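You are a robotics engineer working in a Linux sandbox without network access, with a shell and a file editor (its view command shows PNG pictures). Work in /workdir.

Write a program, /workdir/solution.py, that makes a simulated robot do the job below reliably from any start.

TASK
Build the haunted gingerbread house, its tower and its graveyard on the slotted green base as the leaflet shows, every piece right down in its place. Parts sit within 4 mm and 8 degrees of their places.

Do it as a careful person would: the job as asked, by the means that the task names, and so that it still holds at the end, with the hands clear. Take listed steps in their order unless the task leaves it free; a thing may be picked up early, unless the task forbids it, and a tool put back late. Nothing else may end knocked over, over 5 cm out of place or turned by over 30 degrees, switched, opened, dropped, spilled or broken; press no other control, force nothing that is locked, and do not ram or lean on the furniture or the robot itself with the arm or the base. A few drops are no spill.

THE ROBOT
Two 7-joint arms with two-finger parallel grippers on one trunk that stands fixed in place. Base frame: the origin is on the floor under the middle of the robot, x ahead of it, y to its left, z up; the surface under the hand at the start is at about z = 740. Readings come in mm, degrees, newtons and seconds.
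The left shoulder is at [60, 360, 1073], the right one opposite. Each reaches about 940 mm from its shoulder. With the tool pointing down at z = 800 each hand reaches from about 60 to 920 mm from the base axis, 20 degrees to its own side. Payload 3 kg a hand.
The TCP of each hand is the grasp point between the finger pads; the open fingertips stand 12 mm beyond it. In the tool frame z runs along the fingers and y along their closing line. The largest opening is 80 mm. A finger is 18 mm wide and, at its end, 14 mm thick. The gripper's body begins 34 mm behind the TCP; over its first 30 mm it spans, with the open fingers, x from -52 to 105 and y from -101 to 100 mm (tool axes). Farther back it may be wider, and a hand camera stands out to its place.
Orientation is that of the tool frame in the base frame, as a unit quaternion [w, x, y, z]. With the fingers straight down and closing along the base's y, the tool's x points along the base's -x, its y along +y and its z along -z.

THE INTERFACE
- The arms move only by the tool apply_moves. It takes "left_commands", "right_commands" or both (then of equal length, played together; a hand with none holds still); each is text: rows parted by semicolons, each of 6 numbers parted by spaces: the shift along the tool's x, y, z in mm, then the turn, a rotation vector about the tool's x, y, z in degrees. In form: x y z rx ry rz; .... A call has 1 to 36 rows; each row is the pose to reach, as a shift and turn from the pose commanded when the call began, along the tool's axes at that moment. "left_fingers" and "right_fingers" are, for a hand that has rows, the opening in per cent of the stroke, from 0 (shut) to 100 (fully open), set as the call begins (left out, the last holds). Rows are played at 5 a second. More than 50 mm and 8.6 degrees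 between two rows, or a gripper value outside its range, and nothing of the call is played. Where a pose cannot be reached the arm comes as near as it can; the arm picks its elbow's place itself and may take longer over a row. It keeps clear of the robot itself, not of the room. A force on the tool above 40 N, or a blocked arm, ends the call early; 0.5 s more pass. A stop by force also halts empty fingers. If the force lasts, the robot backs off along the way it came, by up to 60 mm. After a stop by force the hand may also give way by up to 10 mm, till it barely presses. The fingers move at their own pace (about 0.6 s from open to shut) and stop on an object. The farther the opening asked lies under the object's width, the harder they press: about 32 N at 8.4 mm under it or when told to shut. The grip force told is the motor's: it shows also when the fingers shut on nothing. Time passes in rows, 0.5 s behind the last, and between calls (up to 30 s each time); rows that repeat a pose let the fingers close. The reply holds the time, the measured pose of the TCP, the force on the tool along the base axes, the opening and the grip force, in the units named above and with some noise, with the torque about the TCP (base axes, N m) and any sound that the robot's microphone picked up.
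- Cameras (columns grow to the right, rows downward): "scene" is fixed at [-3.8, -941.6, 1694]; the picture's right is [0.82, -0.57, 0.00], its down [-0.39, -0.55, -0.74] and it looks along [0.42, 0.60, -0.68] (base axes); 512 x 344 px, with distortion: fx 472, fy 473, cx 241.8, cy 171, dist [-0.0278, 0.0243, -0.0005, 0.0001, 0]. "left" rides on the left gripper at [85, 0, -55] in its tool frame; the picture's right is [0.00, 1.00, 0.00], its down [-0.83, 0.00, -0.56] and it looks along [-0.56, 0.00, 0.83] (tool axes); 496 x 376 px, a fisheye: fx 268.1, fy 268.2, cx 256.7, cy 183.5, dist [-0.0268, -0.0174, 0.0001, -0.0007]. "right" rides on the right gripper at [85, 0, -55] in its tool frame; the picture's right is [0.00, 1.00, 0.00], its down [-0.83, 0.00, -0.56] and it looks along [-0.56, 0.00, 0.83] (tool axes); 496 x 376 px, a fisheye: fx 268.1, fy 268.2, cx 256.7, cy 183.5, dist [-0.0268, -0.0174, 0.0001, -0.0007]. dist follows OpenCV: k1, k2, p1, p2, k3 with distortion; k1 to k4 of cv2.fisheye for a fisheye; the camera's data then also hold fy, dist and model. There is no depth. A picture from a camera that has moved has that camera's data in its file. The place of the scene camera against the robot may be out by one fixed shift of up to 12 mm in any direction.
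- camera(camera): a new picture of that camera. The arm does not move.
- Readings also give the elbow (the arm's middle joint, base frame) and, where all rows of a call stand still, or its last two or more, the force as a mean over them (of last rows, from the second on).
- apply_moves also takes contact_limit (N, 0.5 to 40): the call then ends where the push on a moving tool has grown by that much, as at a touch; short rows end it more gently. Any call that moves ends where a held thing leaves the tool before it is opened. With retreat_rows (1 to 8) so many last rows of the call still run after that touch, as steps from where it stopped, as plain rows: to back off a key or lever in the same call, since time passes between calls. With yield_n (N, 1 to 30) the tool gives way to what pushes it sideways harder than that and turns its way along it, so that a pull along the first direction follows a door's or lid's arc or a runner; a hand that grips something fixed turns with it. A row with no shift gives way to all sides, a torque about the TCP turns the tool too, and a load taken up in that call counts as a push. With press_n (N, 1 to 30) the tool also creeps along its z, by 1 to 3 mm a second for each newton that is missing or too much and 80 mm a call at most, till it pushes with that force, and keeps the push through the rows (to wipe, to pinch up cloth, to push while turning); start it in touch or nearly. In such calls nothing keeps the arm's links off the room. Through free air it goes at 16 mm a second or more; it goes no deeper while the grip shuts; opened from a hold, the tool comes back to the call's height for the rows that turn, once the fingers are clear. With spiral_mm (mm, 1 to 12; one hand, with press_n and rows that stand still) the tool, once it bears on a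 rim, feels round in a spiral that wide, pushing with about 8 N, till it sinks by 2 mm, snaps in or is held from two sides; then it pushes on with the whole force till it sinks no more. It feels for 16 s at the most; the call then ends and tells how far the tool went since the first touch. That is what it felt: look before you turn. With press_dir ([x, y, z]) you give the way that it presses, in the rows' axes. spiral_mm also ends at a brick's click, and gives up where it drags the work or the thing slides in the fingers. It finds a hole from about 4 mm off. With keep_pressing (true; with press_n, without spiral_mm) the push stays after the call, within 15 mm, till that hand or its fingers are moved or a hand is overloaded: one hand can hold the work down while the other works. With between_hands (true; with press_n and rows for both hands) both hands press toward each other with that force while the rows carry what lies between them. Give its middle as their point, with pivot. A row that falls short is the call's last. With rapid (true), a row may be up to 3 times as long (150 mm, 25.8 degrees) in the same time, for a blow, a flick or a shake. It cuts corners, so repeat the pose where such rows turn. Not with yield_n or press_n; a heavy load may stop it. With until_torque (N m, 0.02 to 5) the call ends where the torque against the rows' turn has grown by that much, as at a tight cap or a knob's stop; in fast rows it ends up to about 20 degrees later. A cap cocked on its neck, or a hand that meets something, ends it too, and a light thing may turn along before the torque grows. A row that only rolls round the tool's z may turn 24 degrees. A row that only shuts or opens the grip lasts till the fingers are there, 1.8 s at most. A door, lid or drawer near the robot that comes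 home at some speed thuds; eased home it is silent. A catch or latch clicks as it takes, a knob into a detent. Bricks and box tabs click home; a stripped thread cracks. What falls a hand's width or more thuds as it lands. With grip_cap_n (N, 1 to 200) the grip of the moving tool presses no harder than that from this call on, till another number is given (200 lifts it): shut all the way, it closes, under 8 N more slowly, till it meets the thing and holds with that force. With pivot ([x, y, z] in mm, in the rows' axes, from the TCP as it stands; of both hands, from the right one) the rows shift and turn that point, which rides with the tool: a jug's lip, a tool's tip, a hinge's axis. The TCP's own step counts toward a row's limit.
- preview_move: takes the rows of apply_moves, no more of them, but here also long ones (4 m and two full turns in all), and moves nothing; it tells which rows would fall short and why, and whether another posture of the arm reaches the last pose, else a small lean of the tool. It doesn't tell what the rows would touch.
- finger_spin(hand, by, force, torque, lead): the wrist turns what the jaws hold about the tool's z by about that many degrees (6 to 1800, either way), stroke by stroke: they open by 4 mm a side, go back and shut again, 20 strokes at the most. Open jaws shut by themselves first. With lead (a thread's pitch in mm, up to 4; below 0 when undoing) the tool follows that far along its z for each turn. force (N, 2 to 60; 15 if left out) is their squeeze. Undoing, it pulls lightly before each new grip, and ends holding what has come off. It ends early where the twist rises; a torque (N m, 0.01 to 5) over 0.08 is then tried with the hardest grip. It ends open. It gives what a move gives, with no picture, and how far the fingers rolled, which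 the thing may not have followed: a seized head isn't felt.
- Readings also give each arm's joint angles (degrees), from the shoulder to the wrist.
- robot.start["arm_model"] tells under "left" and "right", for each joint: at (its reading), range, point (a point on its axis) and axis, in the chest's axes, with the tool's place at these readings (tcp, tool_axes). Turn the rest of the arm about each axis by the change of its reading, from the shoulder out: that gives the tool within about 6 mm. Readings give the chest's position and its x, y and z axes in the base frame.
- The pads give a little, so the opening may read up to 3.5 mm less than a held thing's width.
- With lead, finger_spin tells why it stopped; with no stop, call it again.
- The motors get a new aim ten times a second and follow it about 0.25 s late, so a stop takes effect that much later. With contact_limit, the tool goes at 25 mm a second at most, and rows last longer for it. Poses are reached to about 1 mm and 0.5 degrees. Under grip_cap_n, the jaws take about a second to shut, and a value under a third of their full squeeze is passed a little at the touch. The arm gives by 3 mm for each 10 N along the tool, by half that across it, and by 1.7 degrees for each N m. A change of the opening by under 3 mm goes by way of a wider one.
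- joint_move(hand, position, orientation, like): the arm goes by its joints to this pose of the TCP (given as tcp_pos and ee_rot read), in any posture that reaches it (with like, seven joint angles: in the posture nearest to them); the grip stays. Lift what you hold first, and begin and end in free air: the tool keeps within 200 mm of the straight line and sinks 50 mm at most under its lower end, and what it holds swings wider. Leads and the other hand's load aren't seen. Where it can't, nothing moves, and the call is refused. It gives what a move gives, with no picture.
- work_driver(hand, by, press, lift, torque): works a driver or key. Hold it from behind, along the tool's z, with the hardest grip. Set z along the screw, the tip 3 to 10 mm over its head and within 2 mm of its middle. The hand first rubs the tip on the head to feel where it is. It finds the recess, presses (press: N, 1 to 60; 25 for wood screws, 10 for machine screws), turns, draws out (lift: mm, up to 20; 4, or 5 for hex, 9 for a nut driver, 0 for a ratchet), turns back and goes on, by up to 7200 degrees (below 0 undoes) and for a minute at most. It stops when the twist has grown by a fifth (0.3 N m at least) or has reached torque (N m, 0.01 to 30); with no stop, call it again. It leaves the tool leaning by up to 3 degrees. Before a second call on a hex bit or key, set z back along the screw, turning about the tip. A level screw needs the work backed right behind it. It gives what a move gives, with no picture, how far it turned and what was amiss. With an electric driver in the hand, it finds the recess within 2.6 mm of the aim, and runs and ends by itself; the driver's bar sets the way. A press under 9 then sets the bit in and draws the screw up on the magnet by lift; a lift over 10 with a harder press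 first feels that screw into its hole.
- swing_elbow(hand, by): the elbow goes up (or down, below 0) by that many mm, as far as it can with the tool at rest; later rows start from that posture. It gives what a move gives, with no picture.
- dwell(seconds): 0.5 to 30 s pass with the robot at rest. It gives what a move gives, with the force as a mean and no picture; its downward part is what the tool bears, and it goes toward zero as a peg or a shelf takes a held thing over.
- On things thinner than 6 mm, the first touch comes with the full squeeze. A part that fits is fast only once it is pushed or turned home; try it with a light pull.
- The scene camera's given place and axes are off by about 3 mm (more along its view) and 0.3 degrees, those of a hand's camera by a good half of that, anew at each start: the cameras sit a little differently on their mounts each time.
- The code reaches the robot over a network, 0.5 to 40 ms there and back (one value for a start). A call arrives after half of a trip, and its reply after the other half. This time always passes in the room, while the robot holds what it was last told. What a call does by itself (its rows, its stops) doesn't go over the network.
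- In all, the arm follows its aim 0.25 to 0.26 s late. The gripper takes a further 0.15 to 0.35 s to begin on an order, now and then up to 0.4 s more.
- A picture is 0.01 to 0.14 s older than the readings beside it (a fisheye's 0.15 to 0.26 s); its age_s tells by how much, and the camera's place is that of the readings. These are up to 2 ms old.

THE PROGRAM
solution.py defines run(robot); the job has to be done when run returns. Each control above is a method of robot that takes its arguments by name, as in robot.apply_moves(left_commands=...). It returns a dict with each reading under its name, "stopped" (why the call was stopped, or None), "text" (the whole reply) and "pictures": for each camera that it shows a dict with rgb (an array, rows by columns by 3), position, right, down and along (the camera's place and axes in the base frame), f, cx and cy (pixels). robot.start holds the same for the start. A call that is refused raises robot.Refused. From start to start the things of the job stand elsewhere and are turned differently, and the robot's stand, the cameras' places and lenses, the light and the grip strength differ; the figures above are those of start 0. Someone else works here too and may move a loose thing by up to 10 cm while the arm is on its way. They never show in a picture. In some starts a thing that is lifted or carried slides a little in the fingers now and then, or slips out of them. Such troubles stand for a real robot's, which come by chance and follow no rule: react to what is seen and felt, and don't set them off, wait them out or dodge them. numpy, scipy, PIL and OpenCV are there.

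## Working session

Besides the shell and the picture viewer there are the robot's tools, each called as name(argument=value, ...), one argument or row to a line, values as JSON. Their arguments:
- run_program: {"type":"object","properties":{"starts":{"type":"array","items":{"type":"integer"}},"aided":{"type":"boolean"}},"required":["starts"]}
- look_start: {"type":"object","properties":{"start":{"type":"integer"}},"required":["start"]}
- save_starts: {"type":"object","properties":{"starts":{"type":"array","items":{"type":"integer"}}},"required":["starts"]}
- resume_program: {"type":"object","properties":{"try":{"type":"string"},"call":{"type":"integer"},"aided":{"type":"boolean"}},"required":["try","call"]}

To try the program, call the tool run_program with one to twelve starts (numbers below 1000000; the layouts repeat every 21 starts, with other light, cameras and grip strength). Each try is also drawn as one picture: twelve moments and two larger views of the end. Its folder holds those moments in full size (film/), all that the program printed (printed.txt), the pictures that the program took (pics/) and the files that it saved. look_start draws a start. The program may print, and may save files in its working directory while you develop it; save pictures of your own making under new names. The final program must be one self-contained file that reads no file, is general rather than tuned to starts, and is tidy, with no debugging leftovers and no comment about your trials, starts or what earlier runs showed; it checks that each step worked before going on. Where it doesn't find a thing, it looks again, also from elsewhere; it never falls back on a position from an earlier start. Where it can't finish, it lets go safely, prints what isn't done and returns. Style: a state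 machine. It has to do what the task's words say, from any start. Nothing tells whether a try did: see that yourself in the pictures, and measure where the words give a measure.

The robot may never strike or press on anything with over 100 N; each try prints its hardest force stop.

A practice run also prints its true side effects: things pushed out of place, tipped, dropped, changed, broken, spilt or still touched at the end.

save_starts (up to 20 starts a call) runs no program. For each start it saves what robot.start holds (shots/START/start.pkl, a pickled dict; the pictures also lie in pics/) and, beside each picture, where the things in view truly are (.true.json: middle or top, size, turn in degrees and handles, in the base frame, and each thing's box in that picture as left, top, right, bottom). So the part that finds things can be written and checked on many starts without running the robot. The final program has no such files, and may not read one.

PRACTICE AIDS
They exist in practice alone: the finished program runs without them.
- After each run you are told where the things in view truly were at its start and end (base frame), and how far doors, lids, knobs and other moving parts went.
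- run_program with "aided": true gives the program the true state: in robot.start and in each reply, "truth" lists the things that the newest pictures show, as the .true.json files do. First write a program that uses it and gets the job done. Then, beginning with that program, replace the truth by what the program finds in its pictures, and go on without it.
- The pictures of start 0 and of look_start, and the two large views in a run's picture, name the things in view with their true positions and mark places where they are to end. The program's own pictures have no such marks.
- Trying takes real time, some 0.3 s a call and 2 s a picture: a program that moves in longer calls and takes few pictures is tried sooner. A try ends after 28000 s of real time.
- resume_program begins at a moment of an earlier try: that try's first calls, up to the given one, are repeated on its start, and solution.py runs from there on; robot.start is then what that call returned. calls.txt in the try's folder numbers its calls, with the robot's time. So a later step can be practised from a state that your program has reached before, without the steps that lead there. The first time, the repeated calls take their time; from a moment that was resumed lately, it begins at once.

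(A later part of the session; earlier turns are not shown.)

```bash
cd /workdir/dev; cat src/50_body.py src/80_eyes.py
```

```text
# ----------------------------------------------------------------------------------------------
# Moving the arms
# ----------------------------------------------------------------------------------------------

class Setback(Exception):
    """A step did not go as meant."""


ROW_SHIFT, ROW_TURN, CALL_ROWS = 45.0, 8.0, 36
SHORT = "the arm fell short"
JOINT_WEIGHTS = np.array([1.6, 1.4, 1.0, 1.0, 0.6, 0.6, 0.35])
DETOURS = np.array([(-back, 0, up) for back in (0, 50, 130, 250) for up in (0, 30, 70, 120, 180, 260)][1:], float)


def between(start, goal, step=ROW_SHIFT, swing=ROW_TURN):
    """Poses on the straight way from start to goal, a row apart; the last is the goal."""
    distance, angle = apart(start, goal)
    shares = np.linspace(0, 1, 1 + max(1, int(np.ceil(max(distance / step, angle / swing)))))[1:]
    spin = rotation_vector(start[:3, :3].T @ goal[:3, :3])
    return [shift(*(share * (goal - start)[:3, 3])) @ start @ turn(*(share * spin)) for share in shares]


def as_rows(start, poses):
    steps = inverse(start) @ np.array(poses)
    rows = np.hstack([steps[:, :3, 3], rotation_vector(steps[:, :3, :3])])
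    return "; ".join(" ".join(f"{value:.3f}" for value in row) for row in rows)


class Body:
    """The robot with its newest readings, what each hand holds (a part and its pose in the tool), and
    each hand's drift: the move from where it reads as being to where its camera last showed it to be."""

    def __init__(self, robot, world):
        self.robot, self.world, self.reading = robot, world, robot.start
        self.arms = arms_of(robot.start)
        self.loads, self.drifts = {hand: None for hand in HANDS}, {hand: np.eye(4) for hand in HANDS}

    def tool(self, hand):
        w, x, y, z = self.reading[f"{hand}_ee_rot"]
        return self.drifts[hand] @ pose_of(self.reading[f"{hand}_tcp_pos"], Rotation.from_quat([x, y, z, w]).as_matrix())

    def joints(self, hand):
        return self.arms[hand].solve(self.tool(hand)[None], np.array([self.reading[f"{hand}_joint angles"]]))[0][0]

    def gap(self, hand):
        return self.reading[f"{hand}_finger_gap"]

    def balls(self, hand):
        """Balls that cover this arm, with the berth that the robot gives it; also its load and their way down."""
        balls = self.arms[hand].all_balls(self.joints(hand)[None])[0] + (0, 0, 0, BERTH)
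        if self.loads[hand]:
            part, in_tool = self.loads[hand]
            balls = np.vstack([balls, [*carry(self.tool(hand) @ in_tool, part.shape.middle), part.shape.radius]])
            balls = np.vstack([balls, balls - (0, 0, APPROACH, 0)])
        return balls

    def place_loads(self):
        """Notes in the world where the parts in the hands now are."""
        for hand, load in self.loads.items():
            if load:
                load[0].pose = self.tool(hand) @ load[1]

    def terrain(self, *but):
        return Terrain(self.world.seen(*but, *(load[0] for load in self.loads.values() if load)))

    def play(self, hand, poses, opening=None, **options):
        """Takes the tool through these poses. Returns why it was stopped, if it was."""
        poses = list(poses)
        while poses:
            start = self.tool(hand)
            turns = np.linalg.norm(rotation_vector(start[:3, :3].T @ np.array(poses)[:CALL_ROWS - 1, :3, :3]), axis=1)
            count = max(1, (np.maximum.accumulate(turns) < 150).sum())
            call, poses = between(start, poses[0])[:-1][:1] + poses[:count], poses[count:]
            orders = {f"{hand}_commands": as_rows(start, call), **options}
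            if opening is not None:
                orders[f"{hand}_fingers"], opening = float(np.clip(100 * opening / STROKE, 0, 100)), None
            self.reading = self.robot.apply_moves(**orders)
            if self.reading["stopped"]:
                return self.reading["stopped"]
            if apart(self.tool(hand), call[-1])[0] > 25:
                return SHORT
        return None

    def slide(self, hand, goal, step=ROW_SHIFT, **options):
        """A straight move."""
        return self.play(hand, between(self.tool(hand), goal, step), **options)

    def settle(self, hand, goal, within):
        """Small moves until the tool reads as being at the goal."""
        for _ in range(3):
            distance, angle = apart(self.tool(hand), goal)
            if distance < within and angle < 2 * within:
                break
            self.slide(hand, goal, 15)

    def fingers(self, hand, opening):
        self.play(hand, [self.tool(hand)], opening)

    def rest(self):
        self.reading = self.robot.dwell(seconds=0.5)

    def room_along(self, hand, postures, terrain, others, gaps):
        """The room around the arm, its load and its hand, with each of these gaps, at each posture."""
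        arm = self.arms[hand]
        tools, balls = arm.forward(postures)[0], arm.all_balls(postures)
        rooms = [terrain.arm_room(tools, arm.balls(postures)) + 2, ball_gap(balls, others) - 10,
                 ball_gap(balls[:, -len(HAND_BALLS):], arm.trunk) - 10, *(terrain.finger_room(tools, gap) for gap in gaps)]
        if self.loads[hand]:
            part, in_tool = self.loads[hand]
            rooms.append(terrain.room(carry(tools @ in_tool, part.shape.skin[::2])))
        return np.min(rooms, axis=0)

    def route(self, hand, goal, terrain, gaps):
        """Legs of close postures that lead to the goal posture through free air, with a load low and over the
        bench; None if there are none."""
        arm, others = self.arms[hand], self.balls(OTHER[hand])
        ends = np.array([self.joints(hand), goal])
        end_tools = arm.forward(ends)[0]
        end_rooms = self.room_along(hand, ends, terrain, others, gaps)
        nodes = [ends, [arm.home, np.r_[arm.home[:6], ends[0, 6]], np.r_[arm.home[:6], ends[1, 6]]]]
        for joints, tool in zip(ends, end_tools):
            postures, strain = arm.solve(np.array([shift(*way) @ tool for way in DETOURS]), np.tile(joints, (len(DETOURS), 1)))
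            nodes.append(postures[np.isfinite(strain)])
        nodes = np.concatenate(nodes)

        def is_free(postures):
            away = np.linalg.norm(arm.forward(postures)[0][:, None, :3, 3] - end_tools[:, :3, 3], axis=2)
            wanted = np.minimum(14, (np.minimum(end_rooms, 10) - 1.5 + 0.08 * np.maximum(0, away - 40)).min(1))
            return self.room_along(hand, postures, terrain, others, gaps) >= wanted

        def leg(a, b):
            return np.linspace(nodes[a], nodes[b], 2 + int(np.linalg.norm((nodes[a] - nodes[b]) * JOINT_WEIGHTS) / 1.5))

        nodes = nodes[is_free(nodes) | (np.arange(len(nodes)) < 2)]
        lengths = 8 + np.linalg.norm((nodes[:, None] - nodes) * JOINT_WEIGHTS, axis=2)
        if self.loads[hand]:
            _, y, z = carry(inverse(self.world.bench.pose), arm.forward(nodes)[0][:, :3, 3]).T
            lengths += np.maximum(0, z) / 5 + 2 * np.maximum(0, -120 - y)
        checked = set()
        for _ in range(400):
            before = dijkstra(lengths, indices=1, return_predecessors=True)[1]
            if before[0] < 0:
                return None
            path = [0]
            while path[-1] != 1:
                path.append(before[path[-1]])
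            for a, b in zip(path, path[1:]):
                if (a, b) not in checked and not is_free(leg(a, b)).all():
                    lengths[a, b] = lengths[b, a] = 0
                    break
                checked.add((a, b))
            else:
                return [leg(a, b) for a, b in zip(path, path[1:])]
        return None

    def travel(self, hand, goal, opening=None, may_park=True):
        """Takes the arm to this posture through free air, moving the other arm away if need be."""
        terrain, gaps = self.terrain(), np.unique(np.linspace(self.gap(hand), opening or self.gap(hand), 3).round())
        crowded = ball_gap(self.arms[hand].all_balls(goal[None]), self.balls(OTHER[hand]))[0] < 20
        may_park &= not (self.is_parked(OTHER[hand]) or self.loads[OTHER[hand]])
        legs = None if crowded and may_park else self.route(hand, goal, terrain, gaps)
        if legs is None and may_park:
            self.park(OTHER[hand], goal is not self.arms[hand].home and not self.loads[hand])
            legs, may_park = self.route(hand, goal, terrain, gaps), False
        if legs is None:
            raise Setback(f"no free way for the {hand} arm")
        stopped = self.follow(hand, legs, terrain, gaps, opening)
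        if stopped == SHORT and may_park:
            self.park(OTHER[hand], False)
            self.travel(hand, goal, opening, False)
        elif stopped:
            raise Setback(f"the {hand} arm was stopped on its way: {stopped}")

    def follow(self, hand, legs, terrain, gaps, opening):
        """Takes the arm along a route, and sets its fingers where they first have room. Returns why it was stopped, if it was."""
        for leg in legs:
            rooms = self.room_along(hand, leg, terrain, self.balls(OTHER[hand]), gaps)
            free = grey_opening(rooms, 5) > 15
            cuts = [0, *np.nonzero(free[1:] != free[:-1])[0] + 1, len(leg) - 1]
            for first, last in zip(cuts, cuts[1:]):
                stretch = slice(first, last + 1)
                if opening and rooms[first] > 8:
                    self.fingers(hand, opening)
                    opening = None
                stopped = self.swing(hand, leg[stretch]) if free[first] else self.creep(hand, leg[stretch], rooms[stretch])
                if stopped:
                    return stopped
        if opening:
            self.fingers(hand, opening)
        return None

    def creep(self, hand, postures, rooms):
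        """Takes the tool through the poses of these postures, the slower the less room it has."""
        tools, poses = self.arms[hand].forward(postures)[0], [self.tool(hand)]
        for tool, beyond, pace in zip(tools, tools[1:], np.clip(rooms[1:] / 18, 0.4, 1)):
            distance, angle = apart(poses[-1], beyond)
            if distance > pace * ROW_SHIFT or angle > pace * ROW_TURN:
                poses += between(poses[-1], tool)
        return self.play(hand, poses[1:] + between(poses[-1], tools[-1]))

    def swing(self, hand, postures):
        """Takes the arm by its joints along a line of postures, which keeps its elbow where it is meant to be."""
        tools = self.arms[hand].forward(postures)[0]
        places = tools[:, :3, 3]
        strays = places - np.linspace(places[0], places[-1], len(places))
        if np.linalg.norm(strays, axis=1).max() > 100 or strays[:, 2].min() < -30:
            half = len(postures) // 2
            return self.swing(hand, postures[:half + 1]) or self.swing(hand, postures[half:])
        goal = inverse(self.drifts[hand]) @ tools[-1]
        x, y, z, w = Rotation.from_matrix(goal[:3, :3]).as_quat().tolist()
        try:
            self.reading = self.robot.joint_move(hand=hand, position=goal[:3, 3].tolist(), orientation=[w, x, y, z],
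                                                 like=postures[-1].tolist())
        except self.robot.Refused:
            return self.creep(hand, postures, np.full(len(postures), 18.0))
        return self.reading["stopped"] or (SHORT if apart(self.tool(hand), tools[-1])[0] > 25 else None)

    def is_parked(self, hand):
        return np.linalg.norm(self.tool(hand)[:3, 3] - self.arms[hand].forward(self.arms[hand].home[None])[0][0, :3, 3]) < 30

    def park(self, hand, may_park=True):
        if not self.is_parked(hand):
            self.travel(hand, self.arms[hand].home, may_park=may_park)


# ----------------------------------------------------------------------------------------------
# Looking
# ----------------------------------------------------------------------------------------------

# The right hand's stops for a survey, in the bench's frame (x, y, z, heading); the left's are their mirror images.
SURVEY_STOPS = ((90, -130, 255, -10), (420, -110, 255, 15), (300, 20, 255, 0), (130, 0, 200, 80), (-40, 0, 180, -50))
# Poses of a camera that looks at the origin from one unit away.
OUTLOOKS = np.array([turn(z=heading) @ turn(x=-90 - rise) @ shift(z=-1) @ turn(z=roll)
                     for heading, rise, roll in product(range(0, 360, 20), (22, 38, 55, 75), (180, 135, 225, 90, 270))])
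SEARCH_ORDER = ("roof", "spire", "wide drum", "slim drum", "chimney", "pumpkin", "window gable", "door gable",
                "side wall", "tree", "fence", "gravestone", "ghost")
LIKELY, CLEAR = 0.45, 0.35


class Eyes:
    """Takes pictures with the hands' cameras and keeps the world in step with them."""

    def __init__(self, body):
        self.body, self.world = body, body.world
        self.cameras, self.calibrated = {hand: Camera() for hand in HANDS}, False

    def grippers(self, *hands):
        return [(gripper_shape(round(self.body.gap(hand))), self.body.tool(hand)) for hand in hands]

    def look(self, *hands):
        """New views, one from each of these hands, brought into line with the base and the bench."""
        body = self.body
        body.rest()
        pictures = [body.robot.camera(camera=hand)["pictures"][hand] for hand in hands]
        body.drifts.update({hand: np.eye(4) for hand in hands})
        body.place_loads()
        views = [View(picture, self.cameras[hand], self.grippers(*HANDS)) for hand, picture in zip(hands, pictures)]
        if self.calibrated:
            self.align(views, [self.world.base, self.world.bench], (4.5, 3, 2, 1.5))
        return views

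    def align(self, views, grounds, reaches, across=0.6, heading=0.15):
        """Fits new views and these grounds to each other, and notes the drifts of the hands that took them."""
        guesses = [level_guess(ground, ground.pose, across, heading=heading) for ground in grounds]
        fit(views, guesses, self.world.seen(), reaches, drifting=True)
        for guess in guesses:
            self.world.put_ground(guess.thing, guess.pose)
        for hand, view in product(HANDS, views):
            if view.camera is self.cameras[hand]:
                self.body.drifts[hand] = view.given @ view.drift @ inverse(view.given)
        for view in views:
            view.grippers = self.grippers(*HANDS)
        self.body.place_loads()

    def lens(self, hand):
        return self.body.tool(hand) @ LENS

    def outlook(self, hand, spots, distances, others, taken):
        """The cost and the posture of this hand's best view of these spots (places and normals) past the
        other things. It is to look along none of the lines of sight already taken."""
        body, arm, (at, normals) = self.body, self.body.arms[hand], spots
        lenses = np.tile(OUTLOOKS, (len(distances), 1, 1, 1))
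        lenses[..., :3, 3] = at.mean(0) + lenses[..., :3, 3] * np.reshape(distances, (-1, 1, 1))
        lenses = lenses.reshape(-1, 4, 4)
        tools = lenses @ inverse(LENS)
        joints, costs = arm.solve(tools)
        costs += (angle_between(tools[:, :3, 2], -UP) / 60) ** 2 + np.linalg.norm(lenses[:, :3, 3] - at.mean(0), axis=1) / 90
        costs += np.linalg.norm((joints - body.joints(hand)) * JOINT_WEIGHTS, axis=1) / 120
        costs += sum(5 * (lenses[:, :3, 2] @ sight).clip(-1 if body.loads[OTHER[hand]] else 0, 1) ** 2 for sight in taken)
        balls = body.balls(OTHER[hand]) if body.loads[OTHER[hand]] else body.arms[OTHER[hand]].trunk
        screens = screens_of(others) + (self.grippers(OTHER[hand]) if body.loads[OTHER[hand]] else [])
        live = np.nonzero(np.isfinite(costs))[0]
        live = live[body.room_along(hand, joints[live], body.terrain(), balls, (STROKE, 40)) > 14]
        eyes, which = np.unique(lenses[live, :3, 3].round(), axis=0, return_inverse=True)
        shown = np.array([dot(unit(eye - at), normals).clip(0, 0.6) @ in_sight(eye, at, screens) for eye in eyes])
        if not shown.any():
            return np.inf, None
        costs = costs[live] + 6 * (1 - shown[which.ravel()] / shown.max())
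        return costs.min(), joints[live[costs.argmin()]]

    def move_to_see(self, hands, thing, taken=(), distances=(170, 240, 330), spots=None):
        """Brings the best placed of these hands to where its camera sees the thing, or these spots of it,
        well. Returns that hand, or None."""
        spots = telling_spots(thing.shape, 40) if spots is None else spots
        spots = carry(thing.pose, spots["at"]), spots["normal"] @ thing.pose[:3, :3].T
        outlooks = {hand: self.outlook(hand, spots, distances, self.world.seen(thing), taken) for hand in hands}
        hand = min(hands, key=lambda hand: outlooks[hand][0])
        if outlooks[hand][1] is None:
            return None
        try:
            self.body.travel(hand, outlooks[hand][1], STROKE if self.body.gap(hand) < STROKE - 5 else None)
        except Setback as setback:
            print(f"looking: {setback}")
            return None
        return hand

    def look_closely(self, thing, views=(), **options):
        """A close view of the thing, if one can be had, from a side that these views do not show it from."""
        taken = [unit(thing.middle - view.eye) for view in views]
        hand = self.move_to_see(HANDS, thing, taken, **options)
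        return self.look(hand) if hand else []

    def find_ground(self, thing, views, seeds=1):
        """Searches the views for the base, the bench or the leaflet. Returns whether it was found."""
        search = Search(views, self.world, thing)
        found = search.best(search.seeds(seeds))
        if found is None or found.worth < CLEAR:
            return False
        if thing.pose is None or thing is self.world.leaflet:
            thing.pose = found.pose
        else:
            self.world.put_ground(thing, found.pose)
        return True

    def shows(self, ground, views):
        verdict = judge(views, ground.shape, ground.pose, self.world.seen(ground))
        return verdict.edges > 0.55 or verdict.seen < 150

    def follow_ground(self, ground, views):
        """Fits new views to the base or the bench alone, searching for it if it has moved. Returns whether they show it."""
        self.align(views, [ground], (2, 1.5))
        if not self.shows(ground, views):
            self.align(views, [ground], (12, 8, 5, 3, 1.5), 10, 4)
        if not self.shows(ground, views) and self.find_ground(ground, views):
            self.align(views, [ground], (4.5, 3, 2, 1.5), 3, 1)
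        return self.shows(ground, views)

    def calibrate(self, views):
        """Fits the base, the bench, the cameras' mounts and the views' drifts together."""
        world = self.world
        guesses = [level_guess(ground, ground.pose) for ground in (world.base, world.bench)]
        fit(views, guesses, world.seen(), (6, 4, 3, 2, 1.5), True, list(self.cameras.values()))
        for guess in guesses:
            world.put_ground(guess.thing, guess.pose)
        self.calibrated = True

    def first_sight(self):
        """Finds the base and the bench roughly, from where the hands are or else from above the table."""
        world, body = self.world, self.body
        views = self.look(*HANDS)
        for ahead, aside in ((0, 0), (150, 100), (150, -150)):
            if all(thing.pose is not None or self.find_ground(thing, views) for thing in (world.base, world.bench)):
                return
            for hand, arm in body.arms.items():
                above = shift(430 + ahead, (1 + aside / 360) * arm.shoulder[1] / 1.5, 1120) @ DOWN
                body.travel(hand, arm.solve(above[None])[0][0])
                views += self.look(hand)
        raise Setback("the base or its mat is not to be seen")

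    def survey_views(self, aside):
        """Views of the whole bench, from stops that are moved aside by so much."""
        views = []
        for hand, side in zip(HANDS, (-1, 1)):
            stops = [shift(side * (x + aside), y - abs(aside), z) @ turn(z=90 + side * heading) for x, y, z, heading in SURVEY_STOPS]
            postures, strains = self.body.arms[hand].solve(self.world.bench.pose @ np.array(stops) @ DOWN)
            for joints in postures[np.isfinite(strains)]:
                self.body.travel(hand, joints, STROKE if self.body.gap(hand) < STROKE - 5 else None)
                views += self.look(hand)
            self.body.park(hand)
        return views

    def take(self, part, found):
        """Notes a sighting. The heading that marks gave before stays, unless this sighting shows them as well."""
        part.pose, part.seated, part.doubt = found.pose, found.lie is Lie.SEATED, int(found.lie is not Lie.SEATED)
        if found.faced >= min(part.faced, WELL_FACED):
            part.pose, part.faced = found.pose @ found.spin, found.faced

    def confirm(self, part, views, at_least=0):
        """Fits the part to the views near where it was. Returns whether they show it there, or else less of its
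        outline than they would have to at least (pixels) for that to be told."""
        found = Search(views, self.world, part).near(part.kind.seatings(part.pose) if part.seated else [part.pose], part.seated)
        if found.worth > LIKELY:
            self.take(part, found)
        return found.worth > LIKELY or found.verdict.seen < at_least

    def search(self, part, views, seeds=None):
        """Searches the views for the part, all over or near the seeds, and where it was. Returns whether it was found."""
        last = [] if part.pose is None else [part.pose]
        part.pose, part.seated, part.faced = None, False, 0.0
        search = Search(views, self.world, part)
        seeds = search.seeds(5 if part.name == "ghost" or part.fallen else 3, last) if seeds is None else seeds
        found = search.best(seeds, last)
        if found is not None and found.worth > LIKELY:
            self.take(part, found)
        return part.pose is not None

    def make_sure(self, part, views):
        """Takes close views of a part that a search has found, until they agree with the search."""
        close = []
        for _ in range(4):
            before = part.pose
            close += self.look_closely(part, close)
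            if not self.search(part, views + close, None if part.name == "ghost" else [part.middle]):
                if not self.search(part, views + close):
                    return
            same = np.linalg.norm(carry(before, part.shape.middle) - part.middle) < 6
            if same and angle_between(before[:3, 2], part.pose[:3, 2]) < 12:
                break
        self.find_face(part, close)

    def find_face(self, part, views):
        """Looks at a part that has one face from where that face may be, until it is seen well."""
        views = list(views)
        for _ in range(4):
            if part.kind.faces > 1 or part.faced > WELL_FACED:
                return
            close = self.look_closely(part, views[-1:] * (not part.faced), spots=part.kind.marks)
            views, part.faced = views + close, 0.0
            if not close or not self.confirm(part, views):
                return

    def survey(self, aside):
        """Looks the whole bench over and finds the parts that are not in their places yet."""
        world = self.world
        if world.bench.pose is None or world.base.pose is None:
            self.first_sight()
        views = self.survey_views(aside)
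        if not (self.find_ground(world.base, views) and self.find_ground(world.bench, views)):
            raise Setback("the base or its mat is not to be seen")
        self.calibrate(views)
        self.find_ground(world.leaflet, views, 3)
        spare = sorted(world.spare_parts(), key=lambda part: SEARCH_ORDER.index(part.name))
        for part in spare:
            racks = [socket for socket in world.sockets(part) if socket.on == "bench" and socket.kind == part.name]
            if part.pose is None and part.kind.sides == 2 and racks:
                part.pose, part.seated = world.goal(racks[0]), True
        doubted = [part for part in spare if part.pose is None
                   or not (self.confirm(part, views) or (part.seated and self.confirm(part, self.look_closely(part))))]
        for part in doubted:
            part.pose = None
        for part in [part for part in doubted if self.search(part, views)]:
            self.make_sure(part, views)
        for part in doubted:
            part.fallen |= part.pose is None

    def find_again(self, part):
        """Looks for a part around where it was last known to be. Returns whether it was found."""
        views = []
        for _ in range(2):
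            views += self.look_closely(part, views, distances=(300,))
        last = part.pose
        for ground in (self.world.bench, self.world.base):
            if not self.shows(ground, views):
                self.follow_ground(ground, views)
        if views and self.search(part, views):
            self.make_sure(part, views)
        return part.pose is not None and part.pose is not last

    def measure_load(self, hand, views):
        """Fits the part in this hand to the views. Returns whether they show it there."""
        part, in_tool = self.body.loads[hand]
        tool, others, best = self.body.tool(hand), self.world.seen(part), (0, None)
        frame, cocking = tool @ shift(z=PAD_Z), 0.25 if self.body.gap(hand) < 10 else 1.2
        for reach, x, z, swing in [(2, 0, 0, 0), *product([4], (0, -5, 5), (0, 5), (0, -12, 12))]:
            first = frame @ shift(x, 0, z) @ turn(y=swing) @ inverse(frame) @ tool @ in_tool
            loose = 1 if x or z or swing else 0.4
            guess = Guess(part, first, frame, (3 * loose, 0.6, 3 * loose, cocking, 8 * loose, cocking))
            fit(views, [guess], others, np.linspace(reach, 1.5, 4))
            edges = judge(views, part.shape, guess.pose, others).edges - 0.1 * (loose - 0.4)
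            best = max(best, (edges, guess.pose), key=lambda found: found[0])
            if best[0] > 0.75:
                break
        if best[0] < CLEAR:
            return False
        part.pose = best[1] @ part.kind.flip if is_flipped(views, part.kind, best[1], others) else best[1]
        spin, faced, _ = read_marks(views, part.kind, part.pose, others)
        if part.kind.faces > 1 and faced > min(part.faced, WELL_FACED):
            part.pose, part.faced = part.pose @ spin, faced
        self.body.loads[hand] = part, inverse(tool) @ part.pose
        return True

    def measure_seat(self, part, goal, views, distance=3.0, lean=4.0):
        """Fits a part that should be seated at the goal, from further sides if these views do not show it
        sitting right. Returns whether it does sit right, or None if it is not to be seen there."""
        views = list(views)
        for more in (True, True, False):
            search = Search(views, self.world, part)
            found = search.near(part.kind.seatings(goal), True)
            raised = search.near([shift(z=rise) @ goal for rise in (5, PEG)], True)
            found = raised if raised.worth > found.worth + 0.1 else found
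            right = np.linalg.norm(carry(found.pose, part.shape.middle) - carry(goal, part.shape.middle)) < distance
            right &= angle_between(found.pose[:3, 2], UP) < lean
            close = [] if (right and found.worth > 0.6) or not more else self.look_closely(part, views[-2:])
            if not close:
                break
            views += close
        if found.worth < LIKELY:
            return None
        self.take(part, found)
        return right
```

```bash
cd /workdir/dev; sed -n 1,40p src/45_plan.py; sed -n 122,208p src/20_kit.py
```

```text
@dataclass
class Leg:
    """One carrying of a part: where it is let go, what each twist there costs later, and by how many of its
    sides it is turned there; the hand, the grasp and its width; and the posture and the opening for picking
    it up or, once it is held, for letting it go; and the seating into which the fingers tip it as they close, if they do.
    If it is let go into the other hand, that hand's leg is the next."""
    cost: float
    part: Thing
    place: Place
    later: np.ndarray
    twist: int
    hand: str
    grasp: np.ndarray
    width: float
    joints: np.ndarray
    opening: float
    seating: int
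    next: object = None


def gripped_pose(part, seating):
    return part.kind.seatings(part.pose)[seating] if seating else part.pose


def cheapest(legs):
    """The cheapest of these legs; None if none of them can be gone."""
    return min((leg for leg in legs if leg and leg.cost < np.inf), key=lambda leg: leg.cost, default=None)


FACED, WELL_FACED = 0.35, 1.2


def heading_costs(part):
    """The cost of each twist at the part's place, for showing another side than the leaflet does."""
    kind = part.kind
    return (20 if kind.faces == 1 else 3) * (part.faced > FACED) * (np.arange(kind.sides) % (kind.sides // kind.faces) > 0)


# Points all over the bench and beside it, and a round patch of points about one.
SITES = np.array(list(product(range(-465, 466, 15), range(-120, 121, 15), [0])), float)

def drum(name, radius, height, window_z):
    body = lathe([(radius, 0), (radius, height)], BISCUIT)
    holds = middle_holds(ACROSS, (height - 22, 0), (height - 13, 0.05), (height - 6, 0.3), (7, 0.8))

    def around(headings, *heights):
        normals = [turn(z=heading)[:3, 0] for heading in headings]
        return [(radius * normal + z * UP, normal) for normal in normals for z in heights]

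    across = [heading + 57 * aside / radius for heading in range(0, 360, 90) for aside in range(-4, 5, 2)]
    windows, ring = around(across, window_z - 5, window_z + 4), around(range(0, 360, 9), height - 1.3)
    looks = np.concatenate([marks(YELLOW, *windows), marks(ICING, *ring)])
    return Kind(name, Shape([body, round_peg(BISCUIT)]), holds, "round", ROUND, 4, (0, 90, 180), looks,
                shift(z=height) @ turn(x=180))


def spire():
    solids = [lathe([(20.3, 0), (21.2, 5), (19.3, 11), (15, 18), (9.2, 26)], PURPLE),
              lathe([(9.2, 26), (0.8, 48.4)], PURPLE), round_peg(PURPLE)]
    return Kind("spire", Shape(solids), middle_holds(ACROSS, (7, 0), (11, 0.1), (1, 0.8)), "round", ROUND, ROUND, (0, 31, 116))


def chimney():
    cap = [(x, y, z) for width, z in ((21.6, 19.7), (21.6, 23), (19.6, 24.5)) for x, y in rectangle(width, width)]
    solids = [square(12, (-PEG, 0), BRICK), square(18, (0, 19.7), BRICK), Solid(cap, PALE)]
    return Kind("chimney", Shape(solids), middle_holds(ACROSS, (17, 0), (22, 0.1), (0, 0.8)), "square", 4, 4, (0, 84, 180))


def pumpkin():
    solids = [lathe([(8, 0), (12.7, 4), (14.3, 9), (14.2, 13), (12.4, 18), (7, 21)], ORANGE), round_peg(ORANGE),
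              square(3.4, (20.5, 27), ORANGE)]
    holds = middle_holds(ACROSS, (12, 0), (15, 0.2), (6, 0.8))
    return Kind("pumpkin", Shape(solids), holds, "round", ROUND, ROUND, (0, 58, 145), marks(BLACK, ((0, 0, 23), UP)))


def ghost():
    body = lathe([(14.4, 0), (13.2, 12), (11.7, 22), (9.8, 29), (7.4, 34), (4.4, 37), (1, 38.8)], PALE)
    holds = middle_holds(ACROSS, (13, 0), (19, 0.1), (24, 0.4), (4, 0.8))
    face = marks(BLACK, ((-4.3, -10.1, 27.3), (-0.4, -0.9, 0.2)), ((4.3, -10.1, 27.3), (0.4, -0.9, 0.2)),
                 ((0, -12.2, 20.3), (0, -1, 0.1)))
    return Kind("ghost", Shape([body, round_peg(PALE)]), holds, "round", ROUND, 1, (0, 98), face)


KINDS = {kind.name: kind for kind in (
    side_wall(), gable("window gable", 70), gable("door gable", 50), roof(), drum("wide drum", 20, 52, 22),
    drum("slim drum", 16, 40, 19), spire(), chimney(), pumpkin(), ghost(), tree(), gravestone(), fence())}


@dataclass(eq=False)
class Place:
    """Where a part may be put: its pose on the base, on the bench or on the part named. The leaflet's
    places have the number of their step and, once it is there, their part. Where there is no
    socket, the part just lies."""
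    step: int
    kind: str
    pose: np.ndarray
    on: str = "base"
    socket: bool = True
    part: object = None

    def rests_on(self, other):
        return self.on == other.kind or (self.kind == "roof" and other.step < self.step)


def leaflet_places():
    return [Place(2, "side wall", shift(16.5, 30) @ turn(z=90)), Place(2, "side wall", shift(-66.5, 30) @ turn(z=90)),
            Place(2, "window gable", shift(-25, 65)), Place(3, "door gable", shift(-25, -5)),
            Place(4, "roof", shift(-25, 30, 53.2)),
            Place(5, "wide drum", shift(72, 42)), Place(5, "slim drum", shift(z=52), "wide drum"),
            Place(6, "spire", shift(z=40), "slim drum"), Place(6, "chimney", shift(z=72.6), "roof"),
            Place(7, "pumpkin", shift(-66, -40)), Place(7, "ghost", shift(-108, -34)),
            Place(7, "tree", shift(-110, 40)),
            Place(8, "gravestone", shift(32, -36)), Place(8, "gravestone", shift(70, -36)),
            Place(8, "gravestone", shift(108, -36)),
            Place(9, "fence", shift(-90, -76)), Place(9, "fence", shift(70, -76))]


def base_shape():
    """The green base, with its origin in the middle of its top."""
    slots = [(-25, 65, 70, PANEL), (-25, -5, 50, PANEL), (-66.5, 30, PANEL, 40), (16.5, 30, PANEL, 40),
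             (-110, 40, 22, PANEL), (32, -36, 16, PANEL), (70, -36, 16, PANEL), (108, -36, 16, PANEL),
             (-90, -76, 56, PANEL), (70, -76, 56, PANEL)]
    rims = [rim(rectangle(w + PLAY, d + PLAY), (x, y, 0), GREEN) for x, y, w, d in slots]
    rims += [rim(circle(7.7, 12), (x, y, 0), GREEN) for x, y in ((72, 42), (-108, -34), (-66, -40))]
    rims += [rim(rectangle(23.1, 10.6), (-25 + 2 * (-1) ** n, -20 - 15 * n, 0.6), GREEN) for n in range(5)]
    return Shape([slab((-142, 142), (-92, 92), (-16, 0), 8, GREEN)], rims)
```

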